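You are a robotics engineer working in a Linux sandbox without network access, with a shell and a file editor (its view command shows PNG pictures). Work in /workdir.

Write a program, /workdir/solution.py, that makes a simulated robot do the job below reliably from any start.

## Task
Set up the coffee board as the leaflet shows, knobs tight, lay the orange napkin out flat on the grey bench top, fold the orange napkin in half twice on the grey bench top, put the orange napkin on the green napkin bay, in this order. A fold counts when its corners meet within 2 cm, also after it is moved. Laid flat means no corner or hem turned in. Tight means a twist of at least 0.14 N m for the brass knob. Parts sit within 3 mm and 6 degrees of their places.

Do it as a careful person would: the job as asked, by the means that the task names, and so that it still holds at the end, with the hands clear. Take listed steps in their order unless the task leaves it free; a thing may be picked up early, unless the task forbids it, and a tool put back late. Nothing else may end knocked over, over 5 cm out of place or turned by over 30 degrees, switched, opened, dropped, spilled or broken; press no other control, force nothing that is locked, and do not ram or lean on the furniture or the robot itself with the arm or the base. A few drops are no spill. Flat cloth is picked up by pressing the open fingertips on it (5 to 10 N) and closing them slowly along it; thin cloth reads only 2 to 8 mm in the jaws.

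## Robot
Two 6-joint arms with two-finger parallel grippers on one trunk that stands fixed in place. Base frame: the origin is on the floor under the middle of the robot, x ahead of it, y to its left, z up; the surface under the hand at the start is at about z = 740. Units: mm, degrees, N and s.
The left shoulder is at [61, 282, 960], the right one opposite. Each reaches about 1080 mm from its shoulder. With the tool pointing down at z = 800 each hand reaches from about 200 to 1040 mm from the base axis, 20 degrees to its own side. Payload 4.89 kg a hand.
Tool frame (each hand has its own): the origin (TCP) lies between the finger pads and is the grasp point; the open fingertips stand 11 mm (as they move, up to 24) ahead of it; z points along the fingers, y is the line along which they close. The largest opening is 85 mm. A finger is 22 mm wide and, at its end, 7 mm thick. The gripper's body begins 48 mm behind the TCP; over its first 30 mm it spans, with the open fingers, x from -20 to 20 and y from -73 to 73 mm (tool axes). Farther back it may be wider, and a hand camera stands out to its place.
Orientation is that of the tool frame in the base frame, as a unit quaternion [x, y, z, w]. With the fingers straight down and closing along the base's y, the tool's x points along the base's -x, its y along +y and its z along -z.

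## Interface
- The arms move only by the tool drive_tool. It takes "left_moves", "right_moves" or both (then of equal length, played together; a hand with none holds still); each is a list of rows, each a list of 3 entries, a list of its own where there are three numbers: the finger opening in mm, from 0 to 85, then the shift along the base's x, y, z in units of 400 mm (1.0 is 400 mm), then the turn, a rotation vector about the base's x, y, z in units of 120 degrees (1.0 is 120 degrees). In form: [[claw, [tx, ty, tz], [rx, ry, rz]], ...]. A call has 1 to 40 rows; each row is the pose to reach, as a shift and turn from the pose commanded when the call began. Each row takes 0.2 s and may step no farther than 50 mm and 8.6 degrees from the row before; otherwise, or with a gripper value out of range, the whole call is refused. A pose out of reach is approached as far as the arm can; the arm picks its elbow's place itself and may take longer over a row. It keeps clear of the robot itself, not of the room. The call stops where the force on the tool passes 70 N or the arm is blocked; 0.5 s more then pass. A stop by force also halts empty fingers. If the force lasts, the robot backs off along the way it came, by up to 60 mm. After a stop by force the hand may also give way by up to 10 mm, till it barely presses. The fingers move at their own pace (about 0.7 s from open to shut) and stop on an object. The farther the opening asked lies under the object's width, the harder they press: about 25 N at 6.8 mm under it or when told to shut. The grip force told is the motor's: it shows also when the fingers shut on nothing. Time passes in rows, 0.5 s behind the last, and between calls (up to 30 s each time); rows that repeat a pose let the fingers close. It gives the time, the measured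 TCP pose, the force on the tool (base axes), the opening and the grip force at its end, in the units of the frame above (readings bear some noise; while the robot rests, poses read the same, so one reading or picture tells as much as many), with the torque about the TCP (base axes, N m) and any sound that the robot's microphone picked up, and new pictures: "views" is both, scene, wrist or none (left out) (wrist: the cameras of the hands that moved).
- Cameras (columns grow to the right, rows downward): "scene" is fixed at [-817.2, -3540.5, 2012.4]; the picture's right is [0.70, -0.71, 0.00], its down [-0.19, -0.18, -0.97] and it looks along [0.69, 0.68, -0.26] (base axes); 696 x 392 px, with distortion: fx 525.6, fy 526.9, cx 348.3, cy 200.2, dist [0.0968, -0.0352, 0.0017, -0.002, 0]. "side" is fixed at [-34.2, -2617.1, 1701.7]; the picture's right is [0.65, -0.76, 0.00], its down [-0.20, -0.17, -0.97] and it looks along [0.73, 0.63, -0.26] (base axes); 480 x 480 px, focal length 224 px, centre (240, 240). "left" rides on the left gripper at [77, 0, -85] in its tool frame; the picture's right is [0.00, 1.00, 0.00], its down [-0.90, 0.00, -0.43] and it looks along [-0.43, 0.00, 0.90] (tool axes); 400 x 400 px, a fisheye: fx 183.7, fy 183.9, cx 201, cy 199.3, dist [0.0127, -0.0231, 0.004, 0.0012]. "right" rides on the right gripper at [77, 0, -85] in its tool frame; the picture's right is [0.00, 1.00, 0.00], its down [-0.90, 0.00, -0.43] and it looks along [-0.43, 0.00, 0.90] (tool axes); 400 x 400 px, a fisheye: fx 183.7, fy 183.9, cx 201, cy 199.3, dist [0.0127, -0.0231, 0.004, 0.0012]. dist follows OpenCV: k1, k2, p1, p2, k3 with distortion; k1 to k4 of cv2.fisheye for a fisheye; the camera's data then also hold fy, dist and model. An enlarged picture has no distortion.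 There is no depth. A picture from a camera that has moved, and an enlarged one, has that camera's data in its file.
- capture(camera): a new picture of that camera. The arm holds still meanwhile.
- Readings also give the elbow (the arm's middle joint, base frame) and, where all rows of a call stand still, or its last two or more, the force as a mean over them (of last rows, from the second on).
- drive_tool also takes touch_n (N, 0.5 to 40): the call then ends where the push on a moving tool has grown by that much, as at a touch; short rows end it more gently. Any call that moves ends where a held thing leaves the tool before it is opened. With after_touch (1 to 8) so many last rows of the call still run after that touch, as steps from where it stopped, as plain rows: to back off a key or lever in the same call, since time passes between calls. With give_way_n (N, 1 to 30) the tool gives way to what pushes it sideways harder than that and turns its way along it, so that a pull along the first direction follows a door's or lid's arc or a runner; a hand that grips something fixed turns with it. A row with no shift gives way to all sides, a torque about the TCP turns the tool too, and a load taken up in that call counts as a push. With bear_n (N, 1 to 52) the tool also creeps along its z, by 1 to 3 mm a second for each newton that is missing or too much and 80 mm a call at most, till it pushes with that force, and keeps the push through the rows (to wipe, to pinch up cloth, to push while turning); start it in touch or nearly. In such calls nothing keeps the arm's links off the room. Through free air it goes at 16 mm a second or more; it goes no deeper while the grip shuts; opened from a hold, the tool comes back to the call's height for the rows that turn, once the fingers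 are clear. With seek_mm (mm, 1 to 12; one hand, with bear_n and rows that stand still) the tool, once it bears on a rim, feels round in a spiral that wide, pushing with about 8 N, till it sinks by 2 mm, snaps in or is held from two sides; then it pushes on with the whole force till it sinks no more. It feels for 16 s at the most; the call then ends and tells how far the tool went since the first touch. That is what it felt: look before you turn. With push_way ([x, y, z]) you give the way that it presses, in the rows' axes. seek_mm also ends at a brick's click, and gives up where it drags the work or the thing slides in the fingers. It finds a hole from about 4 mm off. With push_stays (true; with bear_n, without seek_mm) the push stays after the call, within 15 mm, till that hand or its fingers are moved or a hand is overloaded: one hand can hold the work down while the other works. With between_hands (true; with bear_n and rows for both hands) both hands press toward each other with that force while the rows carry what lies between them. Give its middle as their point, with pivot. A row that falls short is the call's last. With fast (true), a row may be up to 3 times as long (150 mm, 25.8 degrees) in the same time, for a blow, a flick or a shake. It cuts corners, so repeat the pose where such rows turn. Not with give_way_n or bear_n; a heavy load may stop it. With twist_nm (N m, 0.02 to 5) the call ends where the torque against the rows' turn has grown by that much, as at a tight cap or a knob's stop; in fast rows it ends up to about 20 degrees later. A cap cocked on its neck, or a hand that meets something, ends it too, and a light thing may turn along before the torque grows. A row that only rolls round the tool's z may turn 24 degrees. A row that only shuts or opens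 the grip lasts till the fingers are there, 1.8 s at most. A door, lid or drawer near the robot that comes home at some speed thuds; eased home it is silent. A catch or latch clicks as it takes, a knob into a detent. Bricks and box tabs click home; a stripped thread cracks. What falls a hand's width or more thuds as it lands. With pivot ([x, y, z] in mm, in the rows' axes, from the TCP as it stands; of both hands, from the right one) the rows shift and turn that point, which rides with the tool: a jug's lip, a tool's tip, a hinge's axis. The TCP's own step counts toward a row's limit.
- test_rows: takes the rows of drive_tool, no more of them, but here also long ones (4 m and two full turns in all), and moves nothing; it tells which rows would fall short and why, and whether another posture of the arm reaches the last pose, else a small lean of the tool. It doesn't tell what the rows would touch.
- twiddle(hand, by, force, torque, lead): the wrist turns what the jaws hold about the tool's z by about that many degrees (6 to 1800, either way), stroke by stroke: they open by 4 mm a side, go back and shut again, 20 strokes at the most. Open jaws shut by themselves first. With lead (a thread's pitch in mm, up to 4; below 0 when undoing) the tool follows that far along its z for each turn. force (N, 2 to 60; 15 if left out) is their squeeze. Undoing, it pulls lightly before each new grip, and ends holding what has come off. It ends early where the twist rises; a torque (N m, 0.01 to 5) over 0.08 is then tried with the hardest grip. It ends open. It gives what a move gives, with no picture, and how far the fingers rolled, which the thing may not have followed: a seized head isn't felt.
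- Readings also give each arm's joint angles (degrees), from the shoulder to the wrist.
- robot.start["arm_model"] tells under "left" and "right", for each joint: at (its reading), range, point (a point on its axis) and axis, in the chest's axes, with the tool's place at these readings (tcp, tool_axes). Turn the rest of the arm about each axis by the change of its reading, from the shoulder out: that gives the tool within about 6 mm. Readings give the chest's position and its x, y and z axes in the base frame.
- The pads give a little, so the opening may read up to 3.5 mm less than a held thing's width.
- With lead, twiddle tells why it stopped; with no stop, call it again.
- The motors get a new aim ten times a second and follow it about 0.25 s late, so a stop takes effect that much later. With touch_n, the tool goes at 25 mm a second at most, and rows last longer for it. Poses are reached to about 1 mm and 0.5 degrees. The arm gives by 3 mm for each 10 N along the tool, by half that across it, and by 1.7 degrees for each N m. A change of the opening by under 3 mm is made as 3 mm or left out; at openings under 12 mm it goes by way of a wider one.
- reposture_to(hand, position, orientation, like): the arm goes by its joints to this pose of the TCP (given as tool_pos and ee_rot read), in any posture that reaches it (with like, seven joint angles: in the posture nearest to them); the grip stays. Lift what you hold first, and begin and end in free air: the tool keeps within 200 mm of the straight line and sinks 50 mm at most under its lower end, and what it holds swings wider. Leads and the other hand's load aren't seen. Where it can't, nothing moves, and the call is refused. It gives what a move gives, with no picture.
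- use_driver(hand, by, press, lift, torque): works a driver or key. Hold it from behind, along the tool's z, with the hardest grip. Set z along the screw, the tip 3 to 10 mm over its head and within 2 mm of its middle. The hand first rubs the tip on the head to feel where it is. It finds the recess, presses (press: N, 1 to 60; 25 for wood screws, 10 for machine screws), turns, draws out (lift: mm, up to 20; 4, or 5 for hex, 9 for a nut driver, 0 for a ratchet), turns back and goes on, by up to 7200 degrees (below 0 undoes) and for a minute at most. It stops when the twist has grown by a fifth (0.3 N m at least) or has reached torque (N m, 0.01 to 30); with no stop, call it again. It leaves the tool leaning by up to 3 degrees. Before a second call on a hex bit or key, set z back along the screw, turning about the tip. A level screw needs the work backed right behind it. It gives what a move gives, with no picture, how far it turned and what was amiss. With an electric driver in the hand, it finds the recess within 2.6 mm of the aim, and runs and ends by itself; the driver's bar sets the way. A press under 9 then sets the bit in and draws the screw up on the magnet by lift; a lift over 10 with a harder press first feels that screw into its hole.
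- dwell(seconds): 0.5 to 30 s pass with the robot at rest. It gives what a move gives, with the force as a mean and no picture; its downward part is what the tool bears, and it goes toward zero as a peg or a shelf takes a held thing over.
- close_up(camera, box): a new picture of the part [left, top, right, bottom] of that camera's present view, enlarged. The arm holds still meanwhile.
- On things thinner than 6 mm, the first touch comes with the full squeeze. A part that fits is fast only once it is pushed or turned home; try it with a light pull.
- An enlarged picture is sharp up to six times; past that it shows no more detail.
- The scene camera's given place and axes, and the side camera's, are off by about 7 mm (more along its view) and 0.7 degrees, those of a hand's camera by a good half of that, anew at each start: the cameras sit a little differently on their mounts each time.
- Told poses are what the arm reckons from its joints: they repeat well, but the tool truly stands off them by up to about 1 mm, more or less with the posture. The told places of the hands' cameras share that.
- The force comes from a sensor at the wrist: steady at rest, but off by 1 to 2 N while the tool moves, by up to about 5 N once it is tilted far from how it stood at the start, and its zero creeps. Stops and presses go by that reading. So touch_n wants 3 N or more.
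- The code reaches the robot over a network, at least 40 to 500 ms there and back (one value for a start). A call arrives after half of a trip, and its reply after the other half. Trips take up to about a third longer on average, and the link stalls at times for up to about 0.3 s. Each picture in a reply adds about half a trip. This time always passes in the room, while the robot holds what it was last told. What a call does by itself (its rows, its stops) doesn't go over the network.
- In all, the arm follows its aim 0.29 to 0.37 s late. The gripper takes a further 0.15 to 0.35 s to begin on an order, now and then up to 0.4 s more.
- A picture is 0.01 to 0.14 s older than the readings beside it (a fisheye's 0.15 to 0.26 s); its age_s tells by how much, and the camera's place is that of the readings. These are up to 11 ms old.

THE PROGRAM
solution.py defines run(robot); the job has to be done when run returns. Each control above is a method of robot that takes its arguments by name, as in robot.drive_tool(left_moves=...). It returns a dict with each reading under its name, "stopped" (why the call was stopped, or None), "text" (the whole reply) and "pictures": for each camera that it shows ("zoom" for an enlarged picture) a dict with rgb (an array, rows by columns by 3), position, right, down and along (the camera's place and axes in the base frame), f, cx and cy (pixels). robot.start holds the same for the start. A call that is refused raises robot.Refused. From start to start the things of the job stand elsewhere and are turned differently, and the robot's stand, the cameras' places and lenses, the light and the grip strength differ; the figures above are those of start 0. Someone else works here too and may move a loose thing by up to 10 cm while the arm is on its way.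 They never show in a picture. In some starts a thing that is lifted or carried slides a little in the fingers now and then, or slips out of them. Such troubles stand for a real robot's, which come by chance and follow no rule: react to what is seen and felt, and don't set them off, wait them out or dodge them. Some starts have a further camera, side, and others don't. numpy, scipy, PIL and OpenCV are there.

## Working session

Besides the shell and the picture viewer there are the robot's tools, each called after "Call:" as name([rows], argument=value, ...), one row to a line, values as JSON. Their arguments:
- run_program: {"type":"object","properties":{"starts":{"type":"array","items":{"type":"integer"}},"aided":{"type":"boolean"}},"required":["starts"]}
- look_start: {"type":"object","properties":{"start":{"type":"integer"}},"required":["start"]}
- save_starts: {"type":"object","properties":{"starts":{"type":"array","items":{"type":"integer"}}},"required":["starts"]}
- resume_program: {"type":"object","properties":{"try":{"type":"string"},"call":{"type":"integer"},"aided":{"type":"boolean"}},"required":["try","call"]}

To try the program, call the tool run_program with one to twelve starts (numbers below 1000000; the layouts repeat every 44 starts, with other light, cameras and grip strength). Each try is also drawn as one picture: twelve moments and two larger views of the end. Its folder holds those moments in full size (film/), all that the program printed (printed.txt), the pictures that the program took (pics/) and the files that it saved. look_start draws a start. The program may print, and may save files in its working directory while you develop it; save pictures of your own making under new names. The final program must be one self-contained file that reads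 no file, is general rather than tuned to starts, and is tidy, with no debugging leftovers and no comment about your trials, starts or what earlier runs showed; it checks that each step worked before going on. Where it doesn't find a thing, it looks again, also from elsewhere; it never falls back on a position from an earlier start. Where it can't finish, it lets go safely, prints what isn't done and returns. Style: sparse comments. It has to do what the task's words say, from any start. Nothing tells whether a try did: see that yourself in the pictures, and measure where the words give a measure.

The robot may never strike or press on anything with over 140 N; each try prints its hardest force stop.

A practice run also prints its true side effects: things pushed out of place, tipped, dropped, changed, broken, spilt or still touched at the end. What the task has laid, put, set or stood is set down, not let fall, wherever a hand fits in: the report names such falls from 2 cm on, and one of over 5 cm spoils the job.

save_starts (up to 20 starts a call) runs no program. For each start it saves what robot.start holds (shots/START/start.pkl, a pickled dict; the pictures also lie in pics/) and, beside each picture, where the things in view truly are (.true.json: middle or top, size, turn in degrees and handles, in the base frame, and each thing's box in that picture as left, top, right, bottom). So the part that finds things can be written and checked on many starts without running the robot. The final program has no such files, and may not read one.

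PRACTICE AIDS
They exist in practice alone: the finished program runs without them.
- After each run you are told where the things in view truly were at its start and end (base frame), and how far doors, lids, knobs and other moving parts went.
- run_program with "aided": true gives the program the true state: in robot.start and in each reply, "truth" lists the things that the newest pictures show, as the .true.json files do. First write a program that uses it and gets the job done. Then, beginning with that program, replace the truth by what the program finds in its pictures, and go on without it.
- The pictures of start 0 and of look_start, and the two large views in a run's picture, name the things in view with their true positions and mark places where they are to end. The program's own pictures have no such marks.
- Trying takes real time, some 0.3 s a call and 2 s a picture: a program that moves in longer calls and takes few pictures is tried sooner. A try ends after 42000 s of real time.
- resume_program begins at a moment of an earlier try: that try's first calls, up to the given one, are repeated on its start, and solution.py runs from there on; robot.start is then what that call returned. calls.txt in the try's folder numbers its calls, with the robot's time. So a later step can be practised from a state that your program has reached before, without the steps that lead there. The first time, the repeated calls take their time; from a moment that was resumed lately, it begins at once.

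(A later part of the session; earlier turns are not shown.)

```bash
cd /workdir && wc -l src/*.py && ls dev runs | tail -120 | tr '\n' ' '
```

```text
   218 src/a_core.py
   161 src/b_view.py
   178 src/c_fit.py
   177 src/d_things.py
   235 src/e_scene.py
    96 src/f_moves.py
   120 src/f_search.py
   391 src/g_board.py
   314 src/h_cloth.py
   368 src/i_napkin.py
    78 src/j_job.py
  2336 total
010_start14 010_start21 010_start31 010_start42 010_start6 011_start0 011_start1 011_start3 011_start5 012_start5 013_start12 013_start15 013_start4 013_start8 014_start0 014_start15 015_start0 015_start15 015_start3 016_start0 016_start1 016_start15 016_start2 016_start4 016_start5 016_start6 016_start7 017_start0 017_start11 017_start35 017_start4 017_start5 017_start6 017_start9 018_start33 019_start11 020_start11 021_start11 022_start11 023_start11 024_start11 025_start11 026_start11 027_start11 028_start11 029_start11 030_start11 031_start11 032_start11 033_start11 034_start11 035_start11 036_start11 037_start11 038_start11 039_start11 040_start11 040_start12 041_start11 042_start11 043_start11 044_start11 045_start11 046_start11 047_start11 048_start11 049_start11 050_start11 051_start11 052_start11 053_start11 054_start11 055_start1 055_start10 055_start12 055_start14 055_start15 055_start19 055_start2 055_start21 055_start3 055_start7 055_start8 055_start9 056_start10 057_start10 058_start13 058_start15 058_start16 058_start17 058_start18 058_start19 058_start2 058_start20 058_start3 058_start7 058_start8 058_start9 059_start22 059_start23 059_start24 059_start25 059_start26 059_start27 059_start30 059_start32 059_start38 059_start48 059_start63 059_start77 060_start28 060_start29 060_start31 060_start34 060_start36 060_start37 060_start39 060_start40 060_start41 060_start42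 
```

```bash
cd /workdir && cat src/g_board.py
```

```text
# ---------------------------------------------------------------- handling rigid parts

def clearing(kind):
    """The opening with which the fingers pass the thing."""
    return min(85.0, kind.width + 14)


def holds(hand, kind):
    return hand.claw < kind.width and abs(hand.width - kind.width + 1.0) < 3.5


def tool(hand):
    return Place(hand.pos, hand.rot)


def grip_point(kind, place, turn):
    inset = min(15.0, (kind.height - kind.depth) / 2)
    pos = place.world((kind.depth + inset) * UP) - frame(*turn).apply((tip(kind.width) - inset) * UP)
    lean = np.radians(abs(turn[1]))
    return at(pos, max(pos[2], BENCH + 1.5 + tip(kind.width) * np.cos(lean) + 11 * np.sin(lean)))


def grips(scene, hand, thing, place, tilts=(0,), spare=12):
    """The ways in which the hand can hold the thing at this place, as (cost, side, turn, tilt against its axis)."""
    kind, ways = thing.kind, []
    facing = place.yaw if kind.period or place.lean < 1 else heading(place.axis)
    for side, flip, tilt in itertools.product(kind.sides or range(0, 180, 15), (0, 180), tilts):
        yaw = wrap(facing + side + flip)
        turn, askew = (yaw, wrap(tilt + place.tilt(yaw))), abs(place.axis @ way(yaw + 90))
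        pos = grip_point(kind, place, turn)
        if askew < 0.4 and abs(turn[1]) < 53 and hand.reaches(pos, turn, spare) and hand.reaches(pos + 70 * UP, turn, 1):
            cost = scene.crowding(body(hand, pos, turn, clearing(kind)), [thing])
            if cost < np.inf:
                ways.append((cost + abs(turn[1]) / 150 + (yaw / 600) ** 2 + 20 * askew ** 2, side + flip, turn, tilt))
    return ways


def pairing(kind, takes, puts):
    """The cheapest way to take and put with one grip, as (cost, turn to take, turn to put)."""
    pairs = [(take[0] + put[0], take[2], put[2]) for take in takes for put in puts
             if take[3] == put[3] and (not kind.period or abs(wrap(take[1] - put[1], kind.period)) < 1)]
    return min(pairs, default=(np.inf,))


def free_spots(scene, thing, hand, yaw):
    """Bare spots of the bench where the hand could stand the thing, the near and roomy first."""
    spots = Grid((scene.front + 50, -300), (900, 760), 20).points(BENCH).reshape(-1, 3)
    room = scene.room_for(thing, spots, yaw)
    order = np.argsort(norm(spots - thing.place.pos) / 25 - np.minimum(room, 50))
    return [spots[k] for k in order if room[k] > 6 and hand.reaches(spots[k] + 100 * UP, (0, 0), 30)]


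def cheapest(options, kind):
    best = min(options, key=lambda option: option[0], default=[np.inf])
    if best[0] == np.inf:
        raise Lost(f"neither hand can get at the {kind.name}")
    return best[1:]


def route(scene, thing, goal):
    """The grips, hand and place for the next leg; a thing beyond one hand's reach goes by a free spot on the bench."""
    kind, hands, tilts = thing.kind, scene.bot.hands, (0, 15, -15, 30, -30, 42, -42)
    puts = {hand: grips(scene, hand, thing, goal, spare=25) for hand in hands}
    options = [(*pairing(kind, grips(scene, hand, thing, thing.place), puts[hand]), hand, goal) for hand in hands]
    for hand in hands if min(option[0] for option in options) > 1.6 else ():
        takes = grips(scene, hand, thing, thing.place, tilts)
        leaning, tried = {take[3] for take in sorted(takes)[:8]}, []
        if takes and kind is not KNOB:
            cost, *turns = pairing(kind, takes, grips(scene, hand, thing, goal, tilts[1:5], 25))
            options.append((cost + 1.0, *turns, hand, goal))
        for spot in free_spots(scene, thing, hand, goal.yaw) if takes else ():
            rest = Place(spot, goal.yaw)
            if len(tried) < 5 and all(norm(spot - other) > 35 for other in tried):
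                onward = min(pairing(kind, grips(scene, last, thing, rest, spare=25), puts[last])[0] for last in hands)
                if onward < np.inf:
                    cost, *turns = pairing(kind, takes, grips(scene, hand, thing, rest, leaning))
                    options.append((cost + onward + (2.5 if kind is POST else 0.6), *turns, hand, rest))
                    tried.append(spot)
    return cheapest(options, kind)


def righting(scene, thing, goal):
    """The grips, hand and place that stand a fallen thing up, or else lay it where that can be done."""
    kind, options = thing.kind, []
    standing, lying = (np.outer((1, -1), tilts).ravel() for tilts in ((15, 30, 38, 45, 52), (70, 90, 110, 133)))
    for hand in scene.bot.hands:
        takes, spots = grips(scene, hand, thing, thing.place, [0, *standing, *lying]), []
        for spot in free_spots(scene, thing, hand, goal.yaw) if takes else ():
            spots += [spot] * (len(spots) < 6 and all(norm(spot - other) > 70 for other in spots))
        rests = [(0, Place(spot, goal.yaw)) for spot in spots] + [(-2, goal)] * (kind is POST)
        for spot, yaw, lean in itertools.product(spots, (90, -90), kind.upright.leans[1:2]):
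            rest = Place(spot, yaw) * resting(kind, lean)
            if scene.room(kind.hull(rest), [thing]).min() > 5:
                rests += [(3 + min(grips(scene, hand, thing, rest, standing), default=[np.inf])[0], rest)]
        for extra, rest in rests:
            cost, *turns = pairing(kind, takes, grips(scene, hand, thing, rest, {take[3] for take in takes}, 25))
            options.append((cost + extra + norm(rest.pos - thing.place.pos) / 1500, *turns, hand, rest))
    return cheapest(options, kind)


def lower(hand, goal, turn, step=5.0, touch=5.0):
    """Down to the goal, ending early at a touch; tells how much of the way is left."""
    reply = hand.go((goal, turn), step=step, touch_n=touch)
    if "left the tool" in (reply["stopped"] or ""):
        raise Trouble("the held thing slipped out")
    return hand.pos[2] - goal[2]


def take(scene, hand, thing, turn):
    """Looks at the thing from just above, grips and lifts it; False where it has to be planned anew."""
    kind = thing.kind
    pos, rise = grip_point(kind, thing.place, turn), kind.height - kind.depth + 32
    travel(scene, hand, pos + rise * UP, turn, 85)
    place = pinpoint(hand, kind, thing.place, 8, True)
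    if place is None:
        refind(scene, thing)
        return False
    log(' seen', kind.name, place.pos, 'moved', place.pos - thing.place.pos, versus(scene.bot, kind.name, place))  #dev
    turned = wrap(place.yaw - thing.place.yaw) if kind.period else 0.0
    moved, thing.place = norm(place.pos - thing.place.pos), place
    if moved > 4 or abs(turned) > 8:
        return False
    turn = (turn[0] + turned, turn[1])
    pos = grip_point(kind, place, turn)
    guarded(hand.go((pos + (rise - 22) * UP, turn, clearing(kind)), (None,), (None,)))
    if lower(hand, pos, turn) < 2.5:
        hand.grip(max(kind.width - 8, 0))
    log(' gripped', kind.name, hand.width, hand.pos - pos, hand.force, scene.bot.now[hand.name + '_grasp_force'])  #dev
    if not holds(hand, kind):
        withdraw(hand, kind)
        return False
    thing.held = tool(hand).inverse() * place
    axis = thing.held.rot.apply(UP)
    thing.held = Place(thing.held.pos * [1, 0, 1], Rot.from_rotvec(np.cross(axis, axis * [1, 0, 1])) * thing.held.rot)
    thing.gripped = thing.held
    guarded(hand.go((hand.pos + 28 * UP,), step=10))
    return True


def withdraw(hand, kind):
    hand.grip(clearing(kind))
    guarded(hand.go((hand.pos + (kind.height - kind.depth + 32) * UP,), (None, None, 85), (None,), (None,), step=20))


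def check_hold(hand, thing):
    """Measures how the thing sits in the fingers now, for it may have slid down in them."""
    kind, first, last = thing.kind, tool(hand) * thing.gripped, tool(hand) * thing.held
    if not holds(hand, kind):
        raise Trouble(f"the {kind.name} slipped out")
    view = close_up(hand, np.r_[kind.hull(last, 6), kind.hull(last) - 12 * UP, kind.hull(last) + 4 * UP])
    starts = [Place(first.pos - by * UP, first.rot) for by in range(-9 * (kind is POST), 19, 3)] + [last]
    slack, axes = [0.7, 0.5, 1.2, 1, 1.2, 3 * (kind is MUG)], tool(hand)
    if kind is LID:
        # Held by its short knob, it tips between the pads where its plug meets the rim.
        slack, axes = [0.15, 0.3, 1.2, 0.3, 2.5, 0], tool(hand) * Place((tip(kind.width) - 5) * UP)
        starts += [axes * Place(np.zeros(3), Rot.from_euler("y", by, degrees=True)) * axes.inverse() * last for by in (-9, -5, 5, 9)]
    places = [fit(kind.edges, start, [view], slack, (2, 1.2, 0.7, 0.5), axes) for start in starts]
    thing.place = max(places, key=lambda place: support(kind.edges, place, view) - norm(place.pos - last.pos) / 200)
    keep('held_' + kind.name.replace(' ', '_'), view, (thing.place.pos, thing.place.rot.as_quat()))  #dev
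    log(' held', kind.name, hand.width, 'change', thing.place.pos - first.pos, (thing.place.rot * first.rot.inv()).as_rotvec(degrees=True), support(kind.edges, thing.place, view), versus(hand.bot, kind.name, thing.place))  #dev
    thing.held = tool(hand).inverse() * thing.place


def aim(thing, goal, yaw):
    """The tool pose, near this yaw, that brings the held thing level onto the goal."""
    axis = thing.held.rot.apply(UP)
    tilt = wrap(np.degrees(np.arctan2(-axis[0], -axis[2])) + goal.tilt(yaw))
    if thing.kind.period:
        yaw += wrap(goal.yaw - Place(np.zeros(3), frame(yaw, tilt) * thing.held.rot).yaw, thing.kind.period)
    return goal.pos - frame(yaw, tilt).apply(thing.held.pos), (yaw, tilt)


def hover(scene, hand, thing, goal, yaw, height):
    pos, turn = aim(thing, goal, yaw)
    travel(scene, hand, pos + height * UP, turn, load=thing)
    check_hold(hand, thing)


def descend(hand, thing, goal, entry):
    """Lets the held thing down until it bears; tells how far above the goal it then stands."""
    pos, turn = aim(thing, goal, hand.turn[0])
    level = max(hand.pos[2] + 3, pos[2] + entry + 3)
    guarded(hand.go((at(hand.pos, level),), (at(pos, level), turn), (None,)))
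    if level < pos[2] + entry + 6 or lower(hand, pos + (entry + 4) * UP, turn) < 2:
        for _ in range(3):
            if entry and norm((hand.pos - pos)[:2]) > 0.25:
                hand.shift(at(pos - hand.pos, 0), 2)
        lower(hand, pos - 5 * UP, turn, 0.8 if entry in range(1, 20) else 1.5, 3.5)
    if hand.pos[2] - pos[2] > entry + 2 or thing.kind is LID:
        check_hold(hand, thing)
    thing.place = tool(hand) * thing.held
    log(' down', thing.kind.name, thing.place.pos - goal.pos, hand.force, versus(hand.bot, thing.kind.name, thing.place))  #dev
    return thing.place.pos[2] - goal.pos[2]


def hemmed_in(hand):
    """Whether the held thing meets a wall on either side, as it does in its socket."""
    across, forces = hand.rot.apply([0, 1, 0]), []
    hand.shift(3 * UP, 2)
    for by in (2, -4, 2):
        hand.shift(by * across, 3)
        hand.shift([0, 0, 0], 2)
        forces.append(hand.force @ across)
    hand.shift(-2 * UP, 2)
    log(' hemmed', np.array(forces))  #dev
    return abs(forces[1] - forces[0]) > 2


def set_down(scene, hand, thing, rest, yaw):
    """Stands the held thing on a bare spot of the bench."""
    for _ in range(4):
        hover(scene, hand, thing, rest, yaw, 40)
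        scene.note_cloth(picture(hand))
        if scene.room_for(thing, rest.pos, rest.yaw) > 0:
            if descend(hand, thing, rest, 0) < 3:
                if rest.lean < 1:
                    thing.kind, thing.place = thing.kind.upright, Place(at(thing.place.pos, BENCH), thing.place.yaw)
                return withdraw(hand, thing.kind)
            scene.cloth = np.r_[scene.cloth, [rest.pos]]
        rest, yaw = next_spot(scene, hand, thing), hand.turn[0]
    raise Lost(f"there is no bare spot for the {thing.kind.name}")


def next_spot(scene, hand, thing):
    for spot in free_spots(scene, thing, hand, thing.place.yaw):
        rest = Place(spot, thing.place.yaw)
        pos, turn = aim(thing, rest, hand.turn[0])
        if hand.reaches(pos, turn) and scene.crowding(body(hand, pos, turn, clearing(thing.kind)), [thing]) < 1:
            return rest
    raise Lost(f"there is no bare spot for the {thing.kind.name}")


def check_board(scene, hand):
    """Where the board lies as seen from the hand's present pose."""
    board = scene.one(BOARD)
    view = close_up(hand, board.place.world(dots((-15, 200), (-105, 105), 16)))
    place = fit(BOARD.edges, board.place, [view], doubt(BOARD, 2, 1, 1, 0.2), (5, 3, 2, 1.2, 0.8, 0.5))
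    keep('board', view, (place.pos, place.rot.as_quat()))  #dev
    log(' board', place.pos - board.place.pos, place.yaw - board.place.yaw, place.lean, support(BOARD.edges, place, view))  #dev
    if support(BOARD.edges, place, view) < 0.35:
        return None
    place = Place(at(place.pos, BENCH), place.yaw)
    if norm(place.pos - board.place.pos) > 1.5:
        scene.move_board(place)
    return place


def offset_of(hand, edges, place):
    """How far a part that is to take another stands off its place on the board."""
    points = place.world(np.concatenate([edge(place.local(hand.pos)) for edge in edges])[:, 0])
    view = close_up(hand, points[:, None] + ring(np.zeros(3), 12, 4))
    starts = [Place(place.pos + shift, place.rot) for shift in (np.zeros(3), *ring(np.zeros(3), 1.8, 6))]
    found = max((fit(edges, start, [view], [1.5, 1.5, 0, 0, 0, 0], (1.5, 1, 0.7, 0.5)) for start in starts),
                key=lambda found: support(edges, found, view) - norm(found.pos - place.pos) / 40)
    keep('guide', view, (found.pos, found.rot.as_quat()))  #dev
    log(' guide', found.pos - place.pos, support(edges, found, view))  #dev
    return (found.pos - place.pos) * (support(edges, found, view) > 0.5)


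def insert(scene, hand, thing, seat, yaw, entry, guide):
    """Carries the held thing over its seat and feels for the way in; tells whether it went home."""
    kind = thing.kind
    pecks = sorted(dots(range(-3, 4), range(-2, 3), 0), key=lambda peck: np.hypot(peck[0], 1.6 * peck[1]))
    for attempt in range(4):
        hover(scene, hand, thing, scene.one(BOARD).place * seat, yaw, entry + 32)
        board, yaw = check_board(scene, hand), hand.turn[0]
        if board is None:
            return False
        goal = board * seat
        if guide is not None:
            goal.pos += offset_of(hand, STUD if guide.kind is POST else guide.kind.edges, board * guide.seat)
        for peck in [pecks[max(attempt - 1, 0)]] if kind is KNOB else pecks[:11 + 8 * attempt]:
            nudge = spin(yaw).apply(peck) * (0.8 if kind is POST else 1.3)
            left = descend(hand, thing, Place(goal.pos + nudge, goal.rot), entry)
            if kind is LID and thing.place.lean > 3.5:
                continue
            if left < np.clip(entry / 2 - 1.5, 2, 10) and (kind is not POST or hemmed_in(hand)):
                log(' in', kind.name, attempt, peck)  #dev
                return True
            if not entry / 2 < left < entry + 3:
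                break
        if kind is KNOB:
            # It may have caught the thread, and would then pull the post out.
            guarded(hand.go((None, (yaw + 60, hand.turn[1]))))
    return False


def screw_down(hand):
    """Turns a knob that sits on its stud until it is tight."""
    for _ in range(7):
        reply = hand.bot.call("twiddle", hand=hand.name, by=1800, force=20, torque=0.2, lead=1.0)
        hand.claw, hand.turn[0] = hand.width, heading(hand.rot.apply([-1, 0, 0]))
        log(' twiddle', reply['stopped'], reply.get('fingers rolled'), hand.pos, reply.get('sound'))  #dev
        said = reply["stopped"] or ""
        twist = re.search(r"about (\d+\.\d+) N m", said)
        if "torque asked for" in said or twist and float(twist[1]) > 0.165:
            return
        if "nothing" in said:
            raise Trouble("the knob came off its stud")
    print("Not confirmed: one knob did not reach the full twist.")


def sits_right(scene, hand, thing, goal):
    """Looks at a part that has been let go, if need be from two more sides."""
    kind = thing.kind
    thing.place = goal
    for swing in (0, 70, -140):
        if swing:
            turn = (hand.turn[0] + swing, 0)
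            travel(scene, hand, within_reach(hand, goal.pos + (kind.height + 70) * UP, turn), turn, 85)
        place = pinpoint(hand, kind, goal, 5, True)
        if place is not None:
            log(' after', kind.name, place.pos - goal.pos, wrap(place.yaw - goal.yaw, kind.period or 1), versus(scene.bot, kind.name, goal))  #dev
            thing.place = place
            if norm(place.pos - goal.pos) < 2.6 and abs(wrap(place.yaw - goal.yaw, kind.period or 1)) < 5 and place.lean < 4:
                return True
    return False


def install(scene, thing, seat, entry, guide=None, final=None):
    """Brings one part to its seat on the board; entry is how deep it goes in, guide the part that takes it."""
    kind = thing.kind
    for _ in range(14):
        goal = scene.one(BOARD).place * seat
        taking, putting, hand, rest = (righting if thing.kind is not kind or thing.place.lean > 12 else route)(scene, thing, goal)
        log('route', kind.name, hand.name, np.array(taking), np.array(putting), 'relay' if rest is not goal else '', rest.pos, round(rest.lean))  #dev
        try:
            park(scene, hand.other)
            if not take(scene, hand, thing, taking):
                continue
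            if rest is not goal:
                set_down(scene, hand, thing, rest, putting[0])
            elif not insert(scene, hand, thing, seat, putting[0], entry, guide):
                set_down(scene, hand, thing, next_spot(scene, hand, thing), hand.turn[0])
                recheck_board(scene, hand)
            else:
                if kind is KNOB:
                    screw_down(hand)
                withdraw(hand, kind)
                board = check_board(scene, hand) or scene.one(BOARD).place
                if sits_right(scene, hand, thing, board * (final or seat)) or kind is KNOB:
                    thing.seat = final or seat
                    return
        except Trouble as trouble:
            log(' trouble', trouble, hand.width, hand.pos, [x for x in true(scene.bot, {v: k for k, v in _NM.items()}[kind.name])])  #dev
            make_safe(scene, hand, thing)
    raise Lost(f"the {kind.name} could not be put in its place")


def make_safe(scene, hand, thing):
    """After a mishap: stands down what the hand still holds, and gets the hand clear."""
    hand.turn[0] = heading(hand.rot.apply([0, 1, 0])) - 90
    if thing.held is not None and holds(hand, thing.kind):
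        thing.place = tool(hand) * thing.held
        set_down(scene, hand, thing, next_spot(scene, hand, thing), hand.turn[0])
    else:
        dropped = hand.claw < thing.kind.width and norm((hand.pos - thing.place.pos)[:2]) > 25
        withdraw(hand, thing.kind)
        if dropped:
            thing.place = Place(at((hand.pos + thing.place.pos) / 2, BENCH))
            refind(scene, thing)


def recheck_board(scene, hand):
    """Finds the board anew, and moves its parts along with it."""
    board = scene.one(BOARD)
    look_over(scene, hand, board.place.pos - [60, 0, 0])
    chart = Chart(picture(hand), Grid.around(board.place.pos, 380, 2.0))
    _, guess = chart.search(BOARD, Grid.around(board.place.pos, 120, 3.0), yaws=board.place.yaw + np.arange(-12, 13, 3.0))[0]
    scene.move_board(pinpoint(hand, BOARD, guess, 10, True) or board.place)


def set_up_board(scene):
    """The leaflet's steps: posts, mug, bridge, knobs, dripper, filter, the three pots, the lid."""
    def seat(xy, z):
        return Place(at(xy, z))

    posts = sorted(scene.all(POST), key=lambda post: -post.place.pos[1])
    for post, socket in zip(posts, SOCKETS):
        install(scene, post, seat(socket, 8), 19)
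    install(scene, scene.one(MUG), seat(WELLS["mug"], 8), 8)
    install(scene, scene.one(BRIDGE), seat(WELLS["mug"], 118), 20)
    for knob, post, socket in zip(scene.all(KNOB), posts, SOCKETS):
        install(scene, knob, seat(socket, 134.4), 4, post, seat(socket, 128))
    install(scene, scene.one(DRIPPER), seat(WELLS["mug"], 116.5), 12, scene.one(BRIDGE))
    install(scene, scene.one(FILTER), seat(WELLS["mug"], 136), 42)
    for kind in (SUGAR, MILK, GLASS):
        install(scene, scene.one(kind), seat(WELLS[kind.name], 8), 8)
    install(scene, scene.one(LID), seat(WELLS["sugar pot"], 41.7), 7, scene.one(SUGAR))
```

```bash
cd /workdir && cat src/f_search.py && cat dev/d2.py && cat dev/mk.sh
```

```text
# ---------------------------------------------------------------- finding what has fallen or been moved

def sphere(kind, middle):
    """Points that take in a thing with this middle, however it lies."""
    reach = np.hypot(norm(kind.points[:, :2]).max(), kind.height / 2) + 12
    return np.r_[ring(middle, reach), ring(middle + 0.6 * reach * UP, 0.8 * reach)]


def refit(kind, views, place, shift=(0, 0, 0), turn=(0, 0, 0)):
    """Fits the thing in all its freedoms, after nudging it about its middle; gives its support and place."""
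    centre = Place(kind.middle(place), heading(place.axis))
    start = centre * Place(shift, Rot.from_rotvec(turn, degrees=True)) * centre.inverse() * place
    reaches = np.minimum((4, 2.5, 1.5, 1), max(kind.radius, kind.height / 2) / 5)
    place = fit(kind.edges, start, views, doubt(kind, 3, 5, 3, 5), reaches, Place(kind.middle(start), start.rot))
    singly = [fit(kind.edges, place, [view], doubt(kind, 0.5, 0.5, 0.5, 0.5), (1, 0.5)) for view in views]
    score = np.mean([support(kind.edges, own, view) for own, view in zip(singly, views)])
    for own, view in zip(singly, views) if kind.upright.mark else ():
        radius, z = kind.upright.mark
        if unit(own.local(view.eye) - z * UP)[2] * np.sign(z - 1) > 0.25:
            circle = rim(radius, z)(1e4 * UP)
            score += 0.5 / len(views) * (support([lambda eye: circle], own, view) - 0.5) * (score > 0.5)
    return score, place


def any_pose(kind, views, middle):
    """How a thing lies that has its middle near this point, and how well the views bear that out."""
    def best(pairs):
        return max(pairs, key=lambda pair: pair[0])

    corners = np.clip(views[0].lift(views[0].project(sphere(kind, middle)), BENCH), middle - 300, middle + 300)
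    chart = Chart(views[0], Grid(corners.min(0) - 20, corners.max(0) + 20, 1.0))
    found, steps = [], np.r_[np.eye(3), -np.eye(3)]
    for lean in kind.upright.leans:
        _, guess = chart.search(kind, Grid.around(middle, 24, 1.5), lean=lean)[0]
        pair = best(refit(kind, views, guess, turn=(0, 0, yaw)) for yaw in range(0, 360 if lean % 180 else 1, 30))
        for size in np.array([0.5, 0.25]) * min(kind.radius, 25):
            pair = best([pair] + [refit(kind, views, pair[1], size * step) for step in steps])
            turns = *(min(12, 700 / kind.height) * steps), (0, 180 * (lean > 0), 0), (0, 0, 90), (0, 0, -90)
            pair = best([pair] + [refit(kind, views, pair[1], turn=turn) for turn in turns])
        found.append(pair)
    log('   poses', middle.round(), [(round(float(s), 2), round(p.lean), round(heading(p.axis))) for s, p in found], 'flipped', round(refit(kind, views, best(found)[1], turn=(0, 180, 0))[0], 2), 'colour', colouring(kind, best(found)[1], views[0]))  #dev
    return best(found)


def examine(scene, hand, kind, middle):
    """How a thing lies near this point, after a look at both its ends; None if it is not there."""
    views = [close_up(hand, sphere(kind, middle))]
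    score, place = any_pose(kind, views, middle)
    keep('first', views[0], (place.pos, place.rot.as_quat(), kind.name))  #dev
    if score < 0.55 or colouring(kind, place, views[0]) < 0.25:
        return None
    middle, above, turn = kind.middle(place), hand.pos, hand.turn
    for yaw in heading(place.axis) + np.array([0, 180]):
        pos = within_reach(hand, at(middle - 70 * way(yaw), max(860, middle[2] + kind.height / 2 + 45)), (yaw, 0))
        pos += max(scene.headroom(body(hand, pos, (yaw, 0), 85)), 0) * UP
        travel(scene, hand, within_reach(hand, pos, (yaw, 0)), (yaw, 0), 85)
        view = close_up(hand, sphere(kind, middle))
        views += [view] * int(view.shows(kind.hull(place)).mean() > 0.7)
    score, place = any_pose(kind, views, middle)
    [keep('end', view, (place.pos, place.rot.as_quat(), kind.name)) for view in views[1:]]  #dev
    if score > 0.55:
        return place
    travel(scene, hand, above, turn, 85)
    return None


def strays(scene, hand, kind, spot):
    """Points round a spot at which a fallen thing may lie: first on the bare bench, then on the low things too."""
    view, grid, middles = close_up(hand, ring(spot, 240)), Grid.around(spot, 300, 2.0), []
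    keep('strays', view)  #dev
    points = grid.points(BENCH)
    bench = (np.abs(points - scene.centre)[..., :2] < (370, 680)).all(-1)
    for skip in ((), [thing for thing in scene.things if thing.kind.height < 30]):
        chart = Chart(view, grid, bench & scene.open_to(view, points, skip))
        found = [pair for lean in kind.upright.leans for pair in chart.search(kind, Grid.around(spot, 220, 3.0), lean=lean)]
        most = len(middles) + 2
        for score, place in sorted(found, key=lambda pair: -pair[0]):
            if score > 0.2 and len(middles) < most and all(norm(kind.middle(place) - other) > 30 for other in middles):
                middles.append(kind.middle(place))
                log('   stray', middles[-1].round(), round(float(score), 2))  #dev
    return middles


def search(scene, kind, near):
    """The place of a thing that may stand or lie anywhere on the bench, or None."""
    known = list(scene.things)
    spots = sorted(scene.centre + dots((-190, 150), (-480, -160, 160, 480), 0), key=lambda spot: norm(spot - near))
    for spot in [at(near, BENCH)] + spots:
        hand = scene.bot.left if spot[1] > 60 else scene.bot.right
        look_over(scene, hand, spot)
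        scene.scan(hand, [kind])
        standing, scene.things = [thing.place for thing in scene.things[len(known):]], list(known)
        if standing and kind is not KNOB:
            return standing[0]
        for middle in map(kind.middle, standing) if standing else strays(scene, hand, kind.fallen, spot):
            place = examine(scene, hand, kind.fallen, middle)
            if place is not None:
                return place
    return None


def refind(scene, thing):
    """Searches for a thing that is no longer where it was."""
    log('refind', thing.kind.name)  #dev
    kind = thing.kind.upright
    scene.things.remove(thing)
    try:
        place = search(scene, kind, thing.place.pos)
    finally:
        scene.things.append(thing)
    if place is None:
        raise Lost(f"the {kind.name} is not to be found on the bench")
    log(' found', kind.name, kind.middle(place), round(place.lean), round(heading(place.axis)), [(x['centre'], x['tilt']) for x in true(scene.bot, {v: k for k, v in _NM.items()}[kind.name])])  #dev
    if place.lean < 8:
        foot = kind.middle(place) - kind.height / 2 * UP
        thing.kind, thing.place = kind, Place(at(foot, foot[2] if foot[2] > BENCH + 3 else BENCH), place.yaw)
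    else:
        thing.kind, thing.place = kind.fallen, place


import traceback
import traceback
_INV={v:k for k,v in _NM.items()}
def drop(sc,thing,rng,tilt):
    kind=thing.kind; b=sc.bot
    opts=[(g[0],g[2],h) for h in b.hands for g in grips(sc,h,thing,thing.place,(0,15,30))]
    if not opts: return None
    _,turn,h=min(opts,key=lambda o:o[0]); park(sc,h.other)
    if not take(sc,h,thing,turn): return None
    start=h.pos.copy(); goal=sc.one(BOARD).place.world([90,0,0]); d=unit(at(goal-start,0))
    top=within_reach(h,start+rng.uniform(35,90)*UP+25*d*(start[0]>850),(turn[0],tilt or turn[1])); run_=rng.choice([0,20,40])
    h.go((top,(turn[0],tilt or turn[1])),(None,))
    w=min(85,kind.width+7)
    h.go((top+d*run_*.3,None,w),(top+d*run_*.6,),(top+d*run_*1.2,),(top+d*run_*1.8,),(top+d*run_*2.4,))
    h.go((None,None,85)); b.call('dwell',seconds=2)
    return h,at(start+d*run_,BENCH)
def truth_near(b,kind,p):
    c=true(b,_INV[kind.name]); return min(c,key=lambda x:norm(np.array(x['centre'])-p)) if c else None
def run(robot):
    b=Bot(robot); sc=Scene(b); rng=np.random.default_rng(int(abs(b.left.pos).sum()*10)+1)
    survey(sc); log('SURVEYED',_N[0])
    log('STATE',repr(dict(things=[(t.kind.name,t.place.pos.round(2).tolist(),round(float(t.place.yaw),2)) for t in sc.things],fronts=[float(sc.front)],hands=[(h.mount.round(3).tolist(),h.white.tolist()) for h in b.hands])),_N[0])
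    order=[t for t in sc.things if t.kind in (KNOB,MUG,FILTER,DRIPPER,SUGAR,MILK,GLASS)]+sc.all(POST)[:1]
    for thing in [order[k] for k in rng.permutation(len(order))][:5]:
        kind=thing.kind
        try:
            r=drop(sc,thing,rng,rng.choice([0,40,45]))
            if r is None: continue
            h,p=r; log('DROP',kind.name,_N[0],b.now['time']); thing.place=Place(p); refind(sc,thing)
            if kind is POST:
                install(sc,thing,Place(at(SOCKETS[0],8)),19); log('RESULT post installed'); continue
            for k in range(5):
                if thing.kind is kind and thing.place.lean<12: break
                taking,putting,h,rest=righting(sc,thing,sc.one(BOARD).place)
                log('route',kind.name,h.name,np.array(taking),np.array(putting),rest.pos,round(rest.lean))
                try:
                    park(sc,h.other)
                    if take(sc,h,thing,taking): set_down(sc,h,thing,rest,putting[0])
                except Trouble as t:
                    log(' trouble',t); make_safe(sc,h,thing)
            look_over(sc,h,thing.place.pos,z=1000); picture(h); x=truth_near(b,kind,thing.place.pos)
            log('RESULT',kind.name,k,thing.place.pos,x and (x['centre'],x['tilt']),b.now['time'])
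        except Exception as e:
            log('RESULT EXC',kind.name,traceback.format_exc()[-400:] if not isinstance(e,(Lost,Trouble)) else repr(e))
            for h in b.hands: h.go((at(h.pos,max(h.pos[2],950)),None,85))
#!/bin/bash
# usage: mk.sh experiment.py  -> solution.py = src + dev helpers + experiment
cd /workdir; cat src/*.py dev/devhead.py "$@" > solution.py; python3 -c "import ast;ast.parse(open('/workdir/solution.py').read())"; date
```

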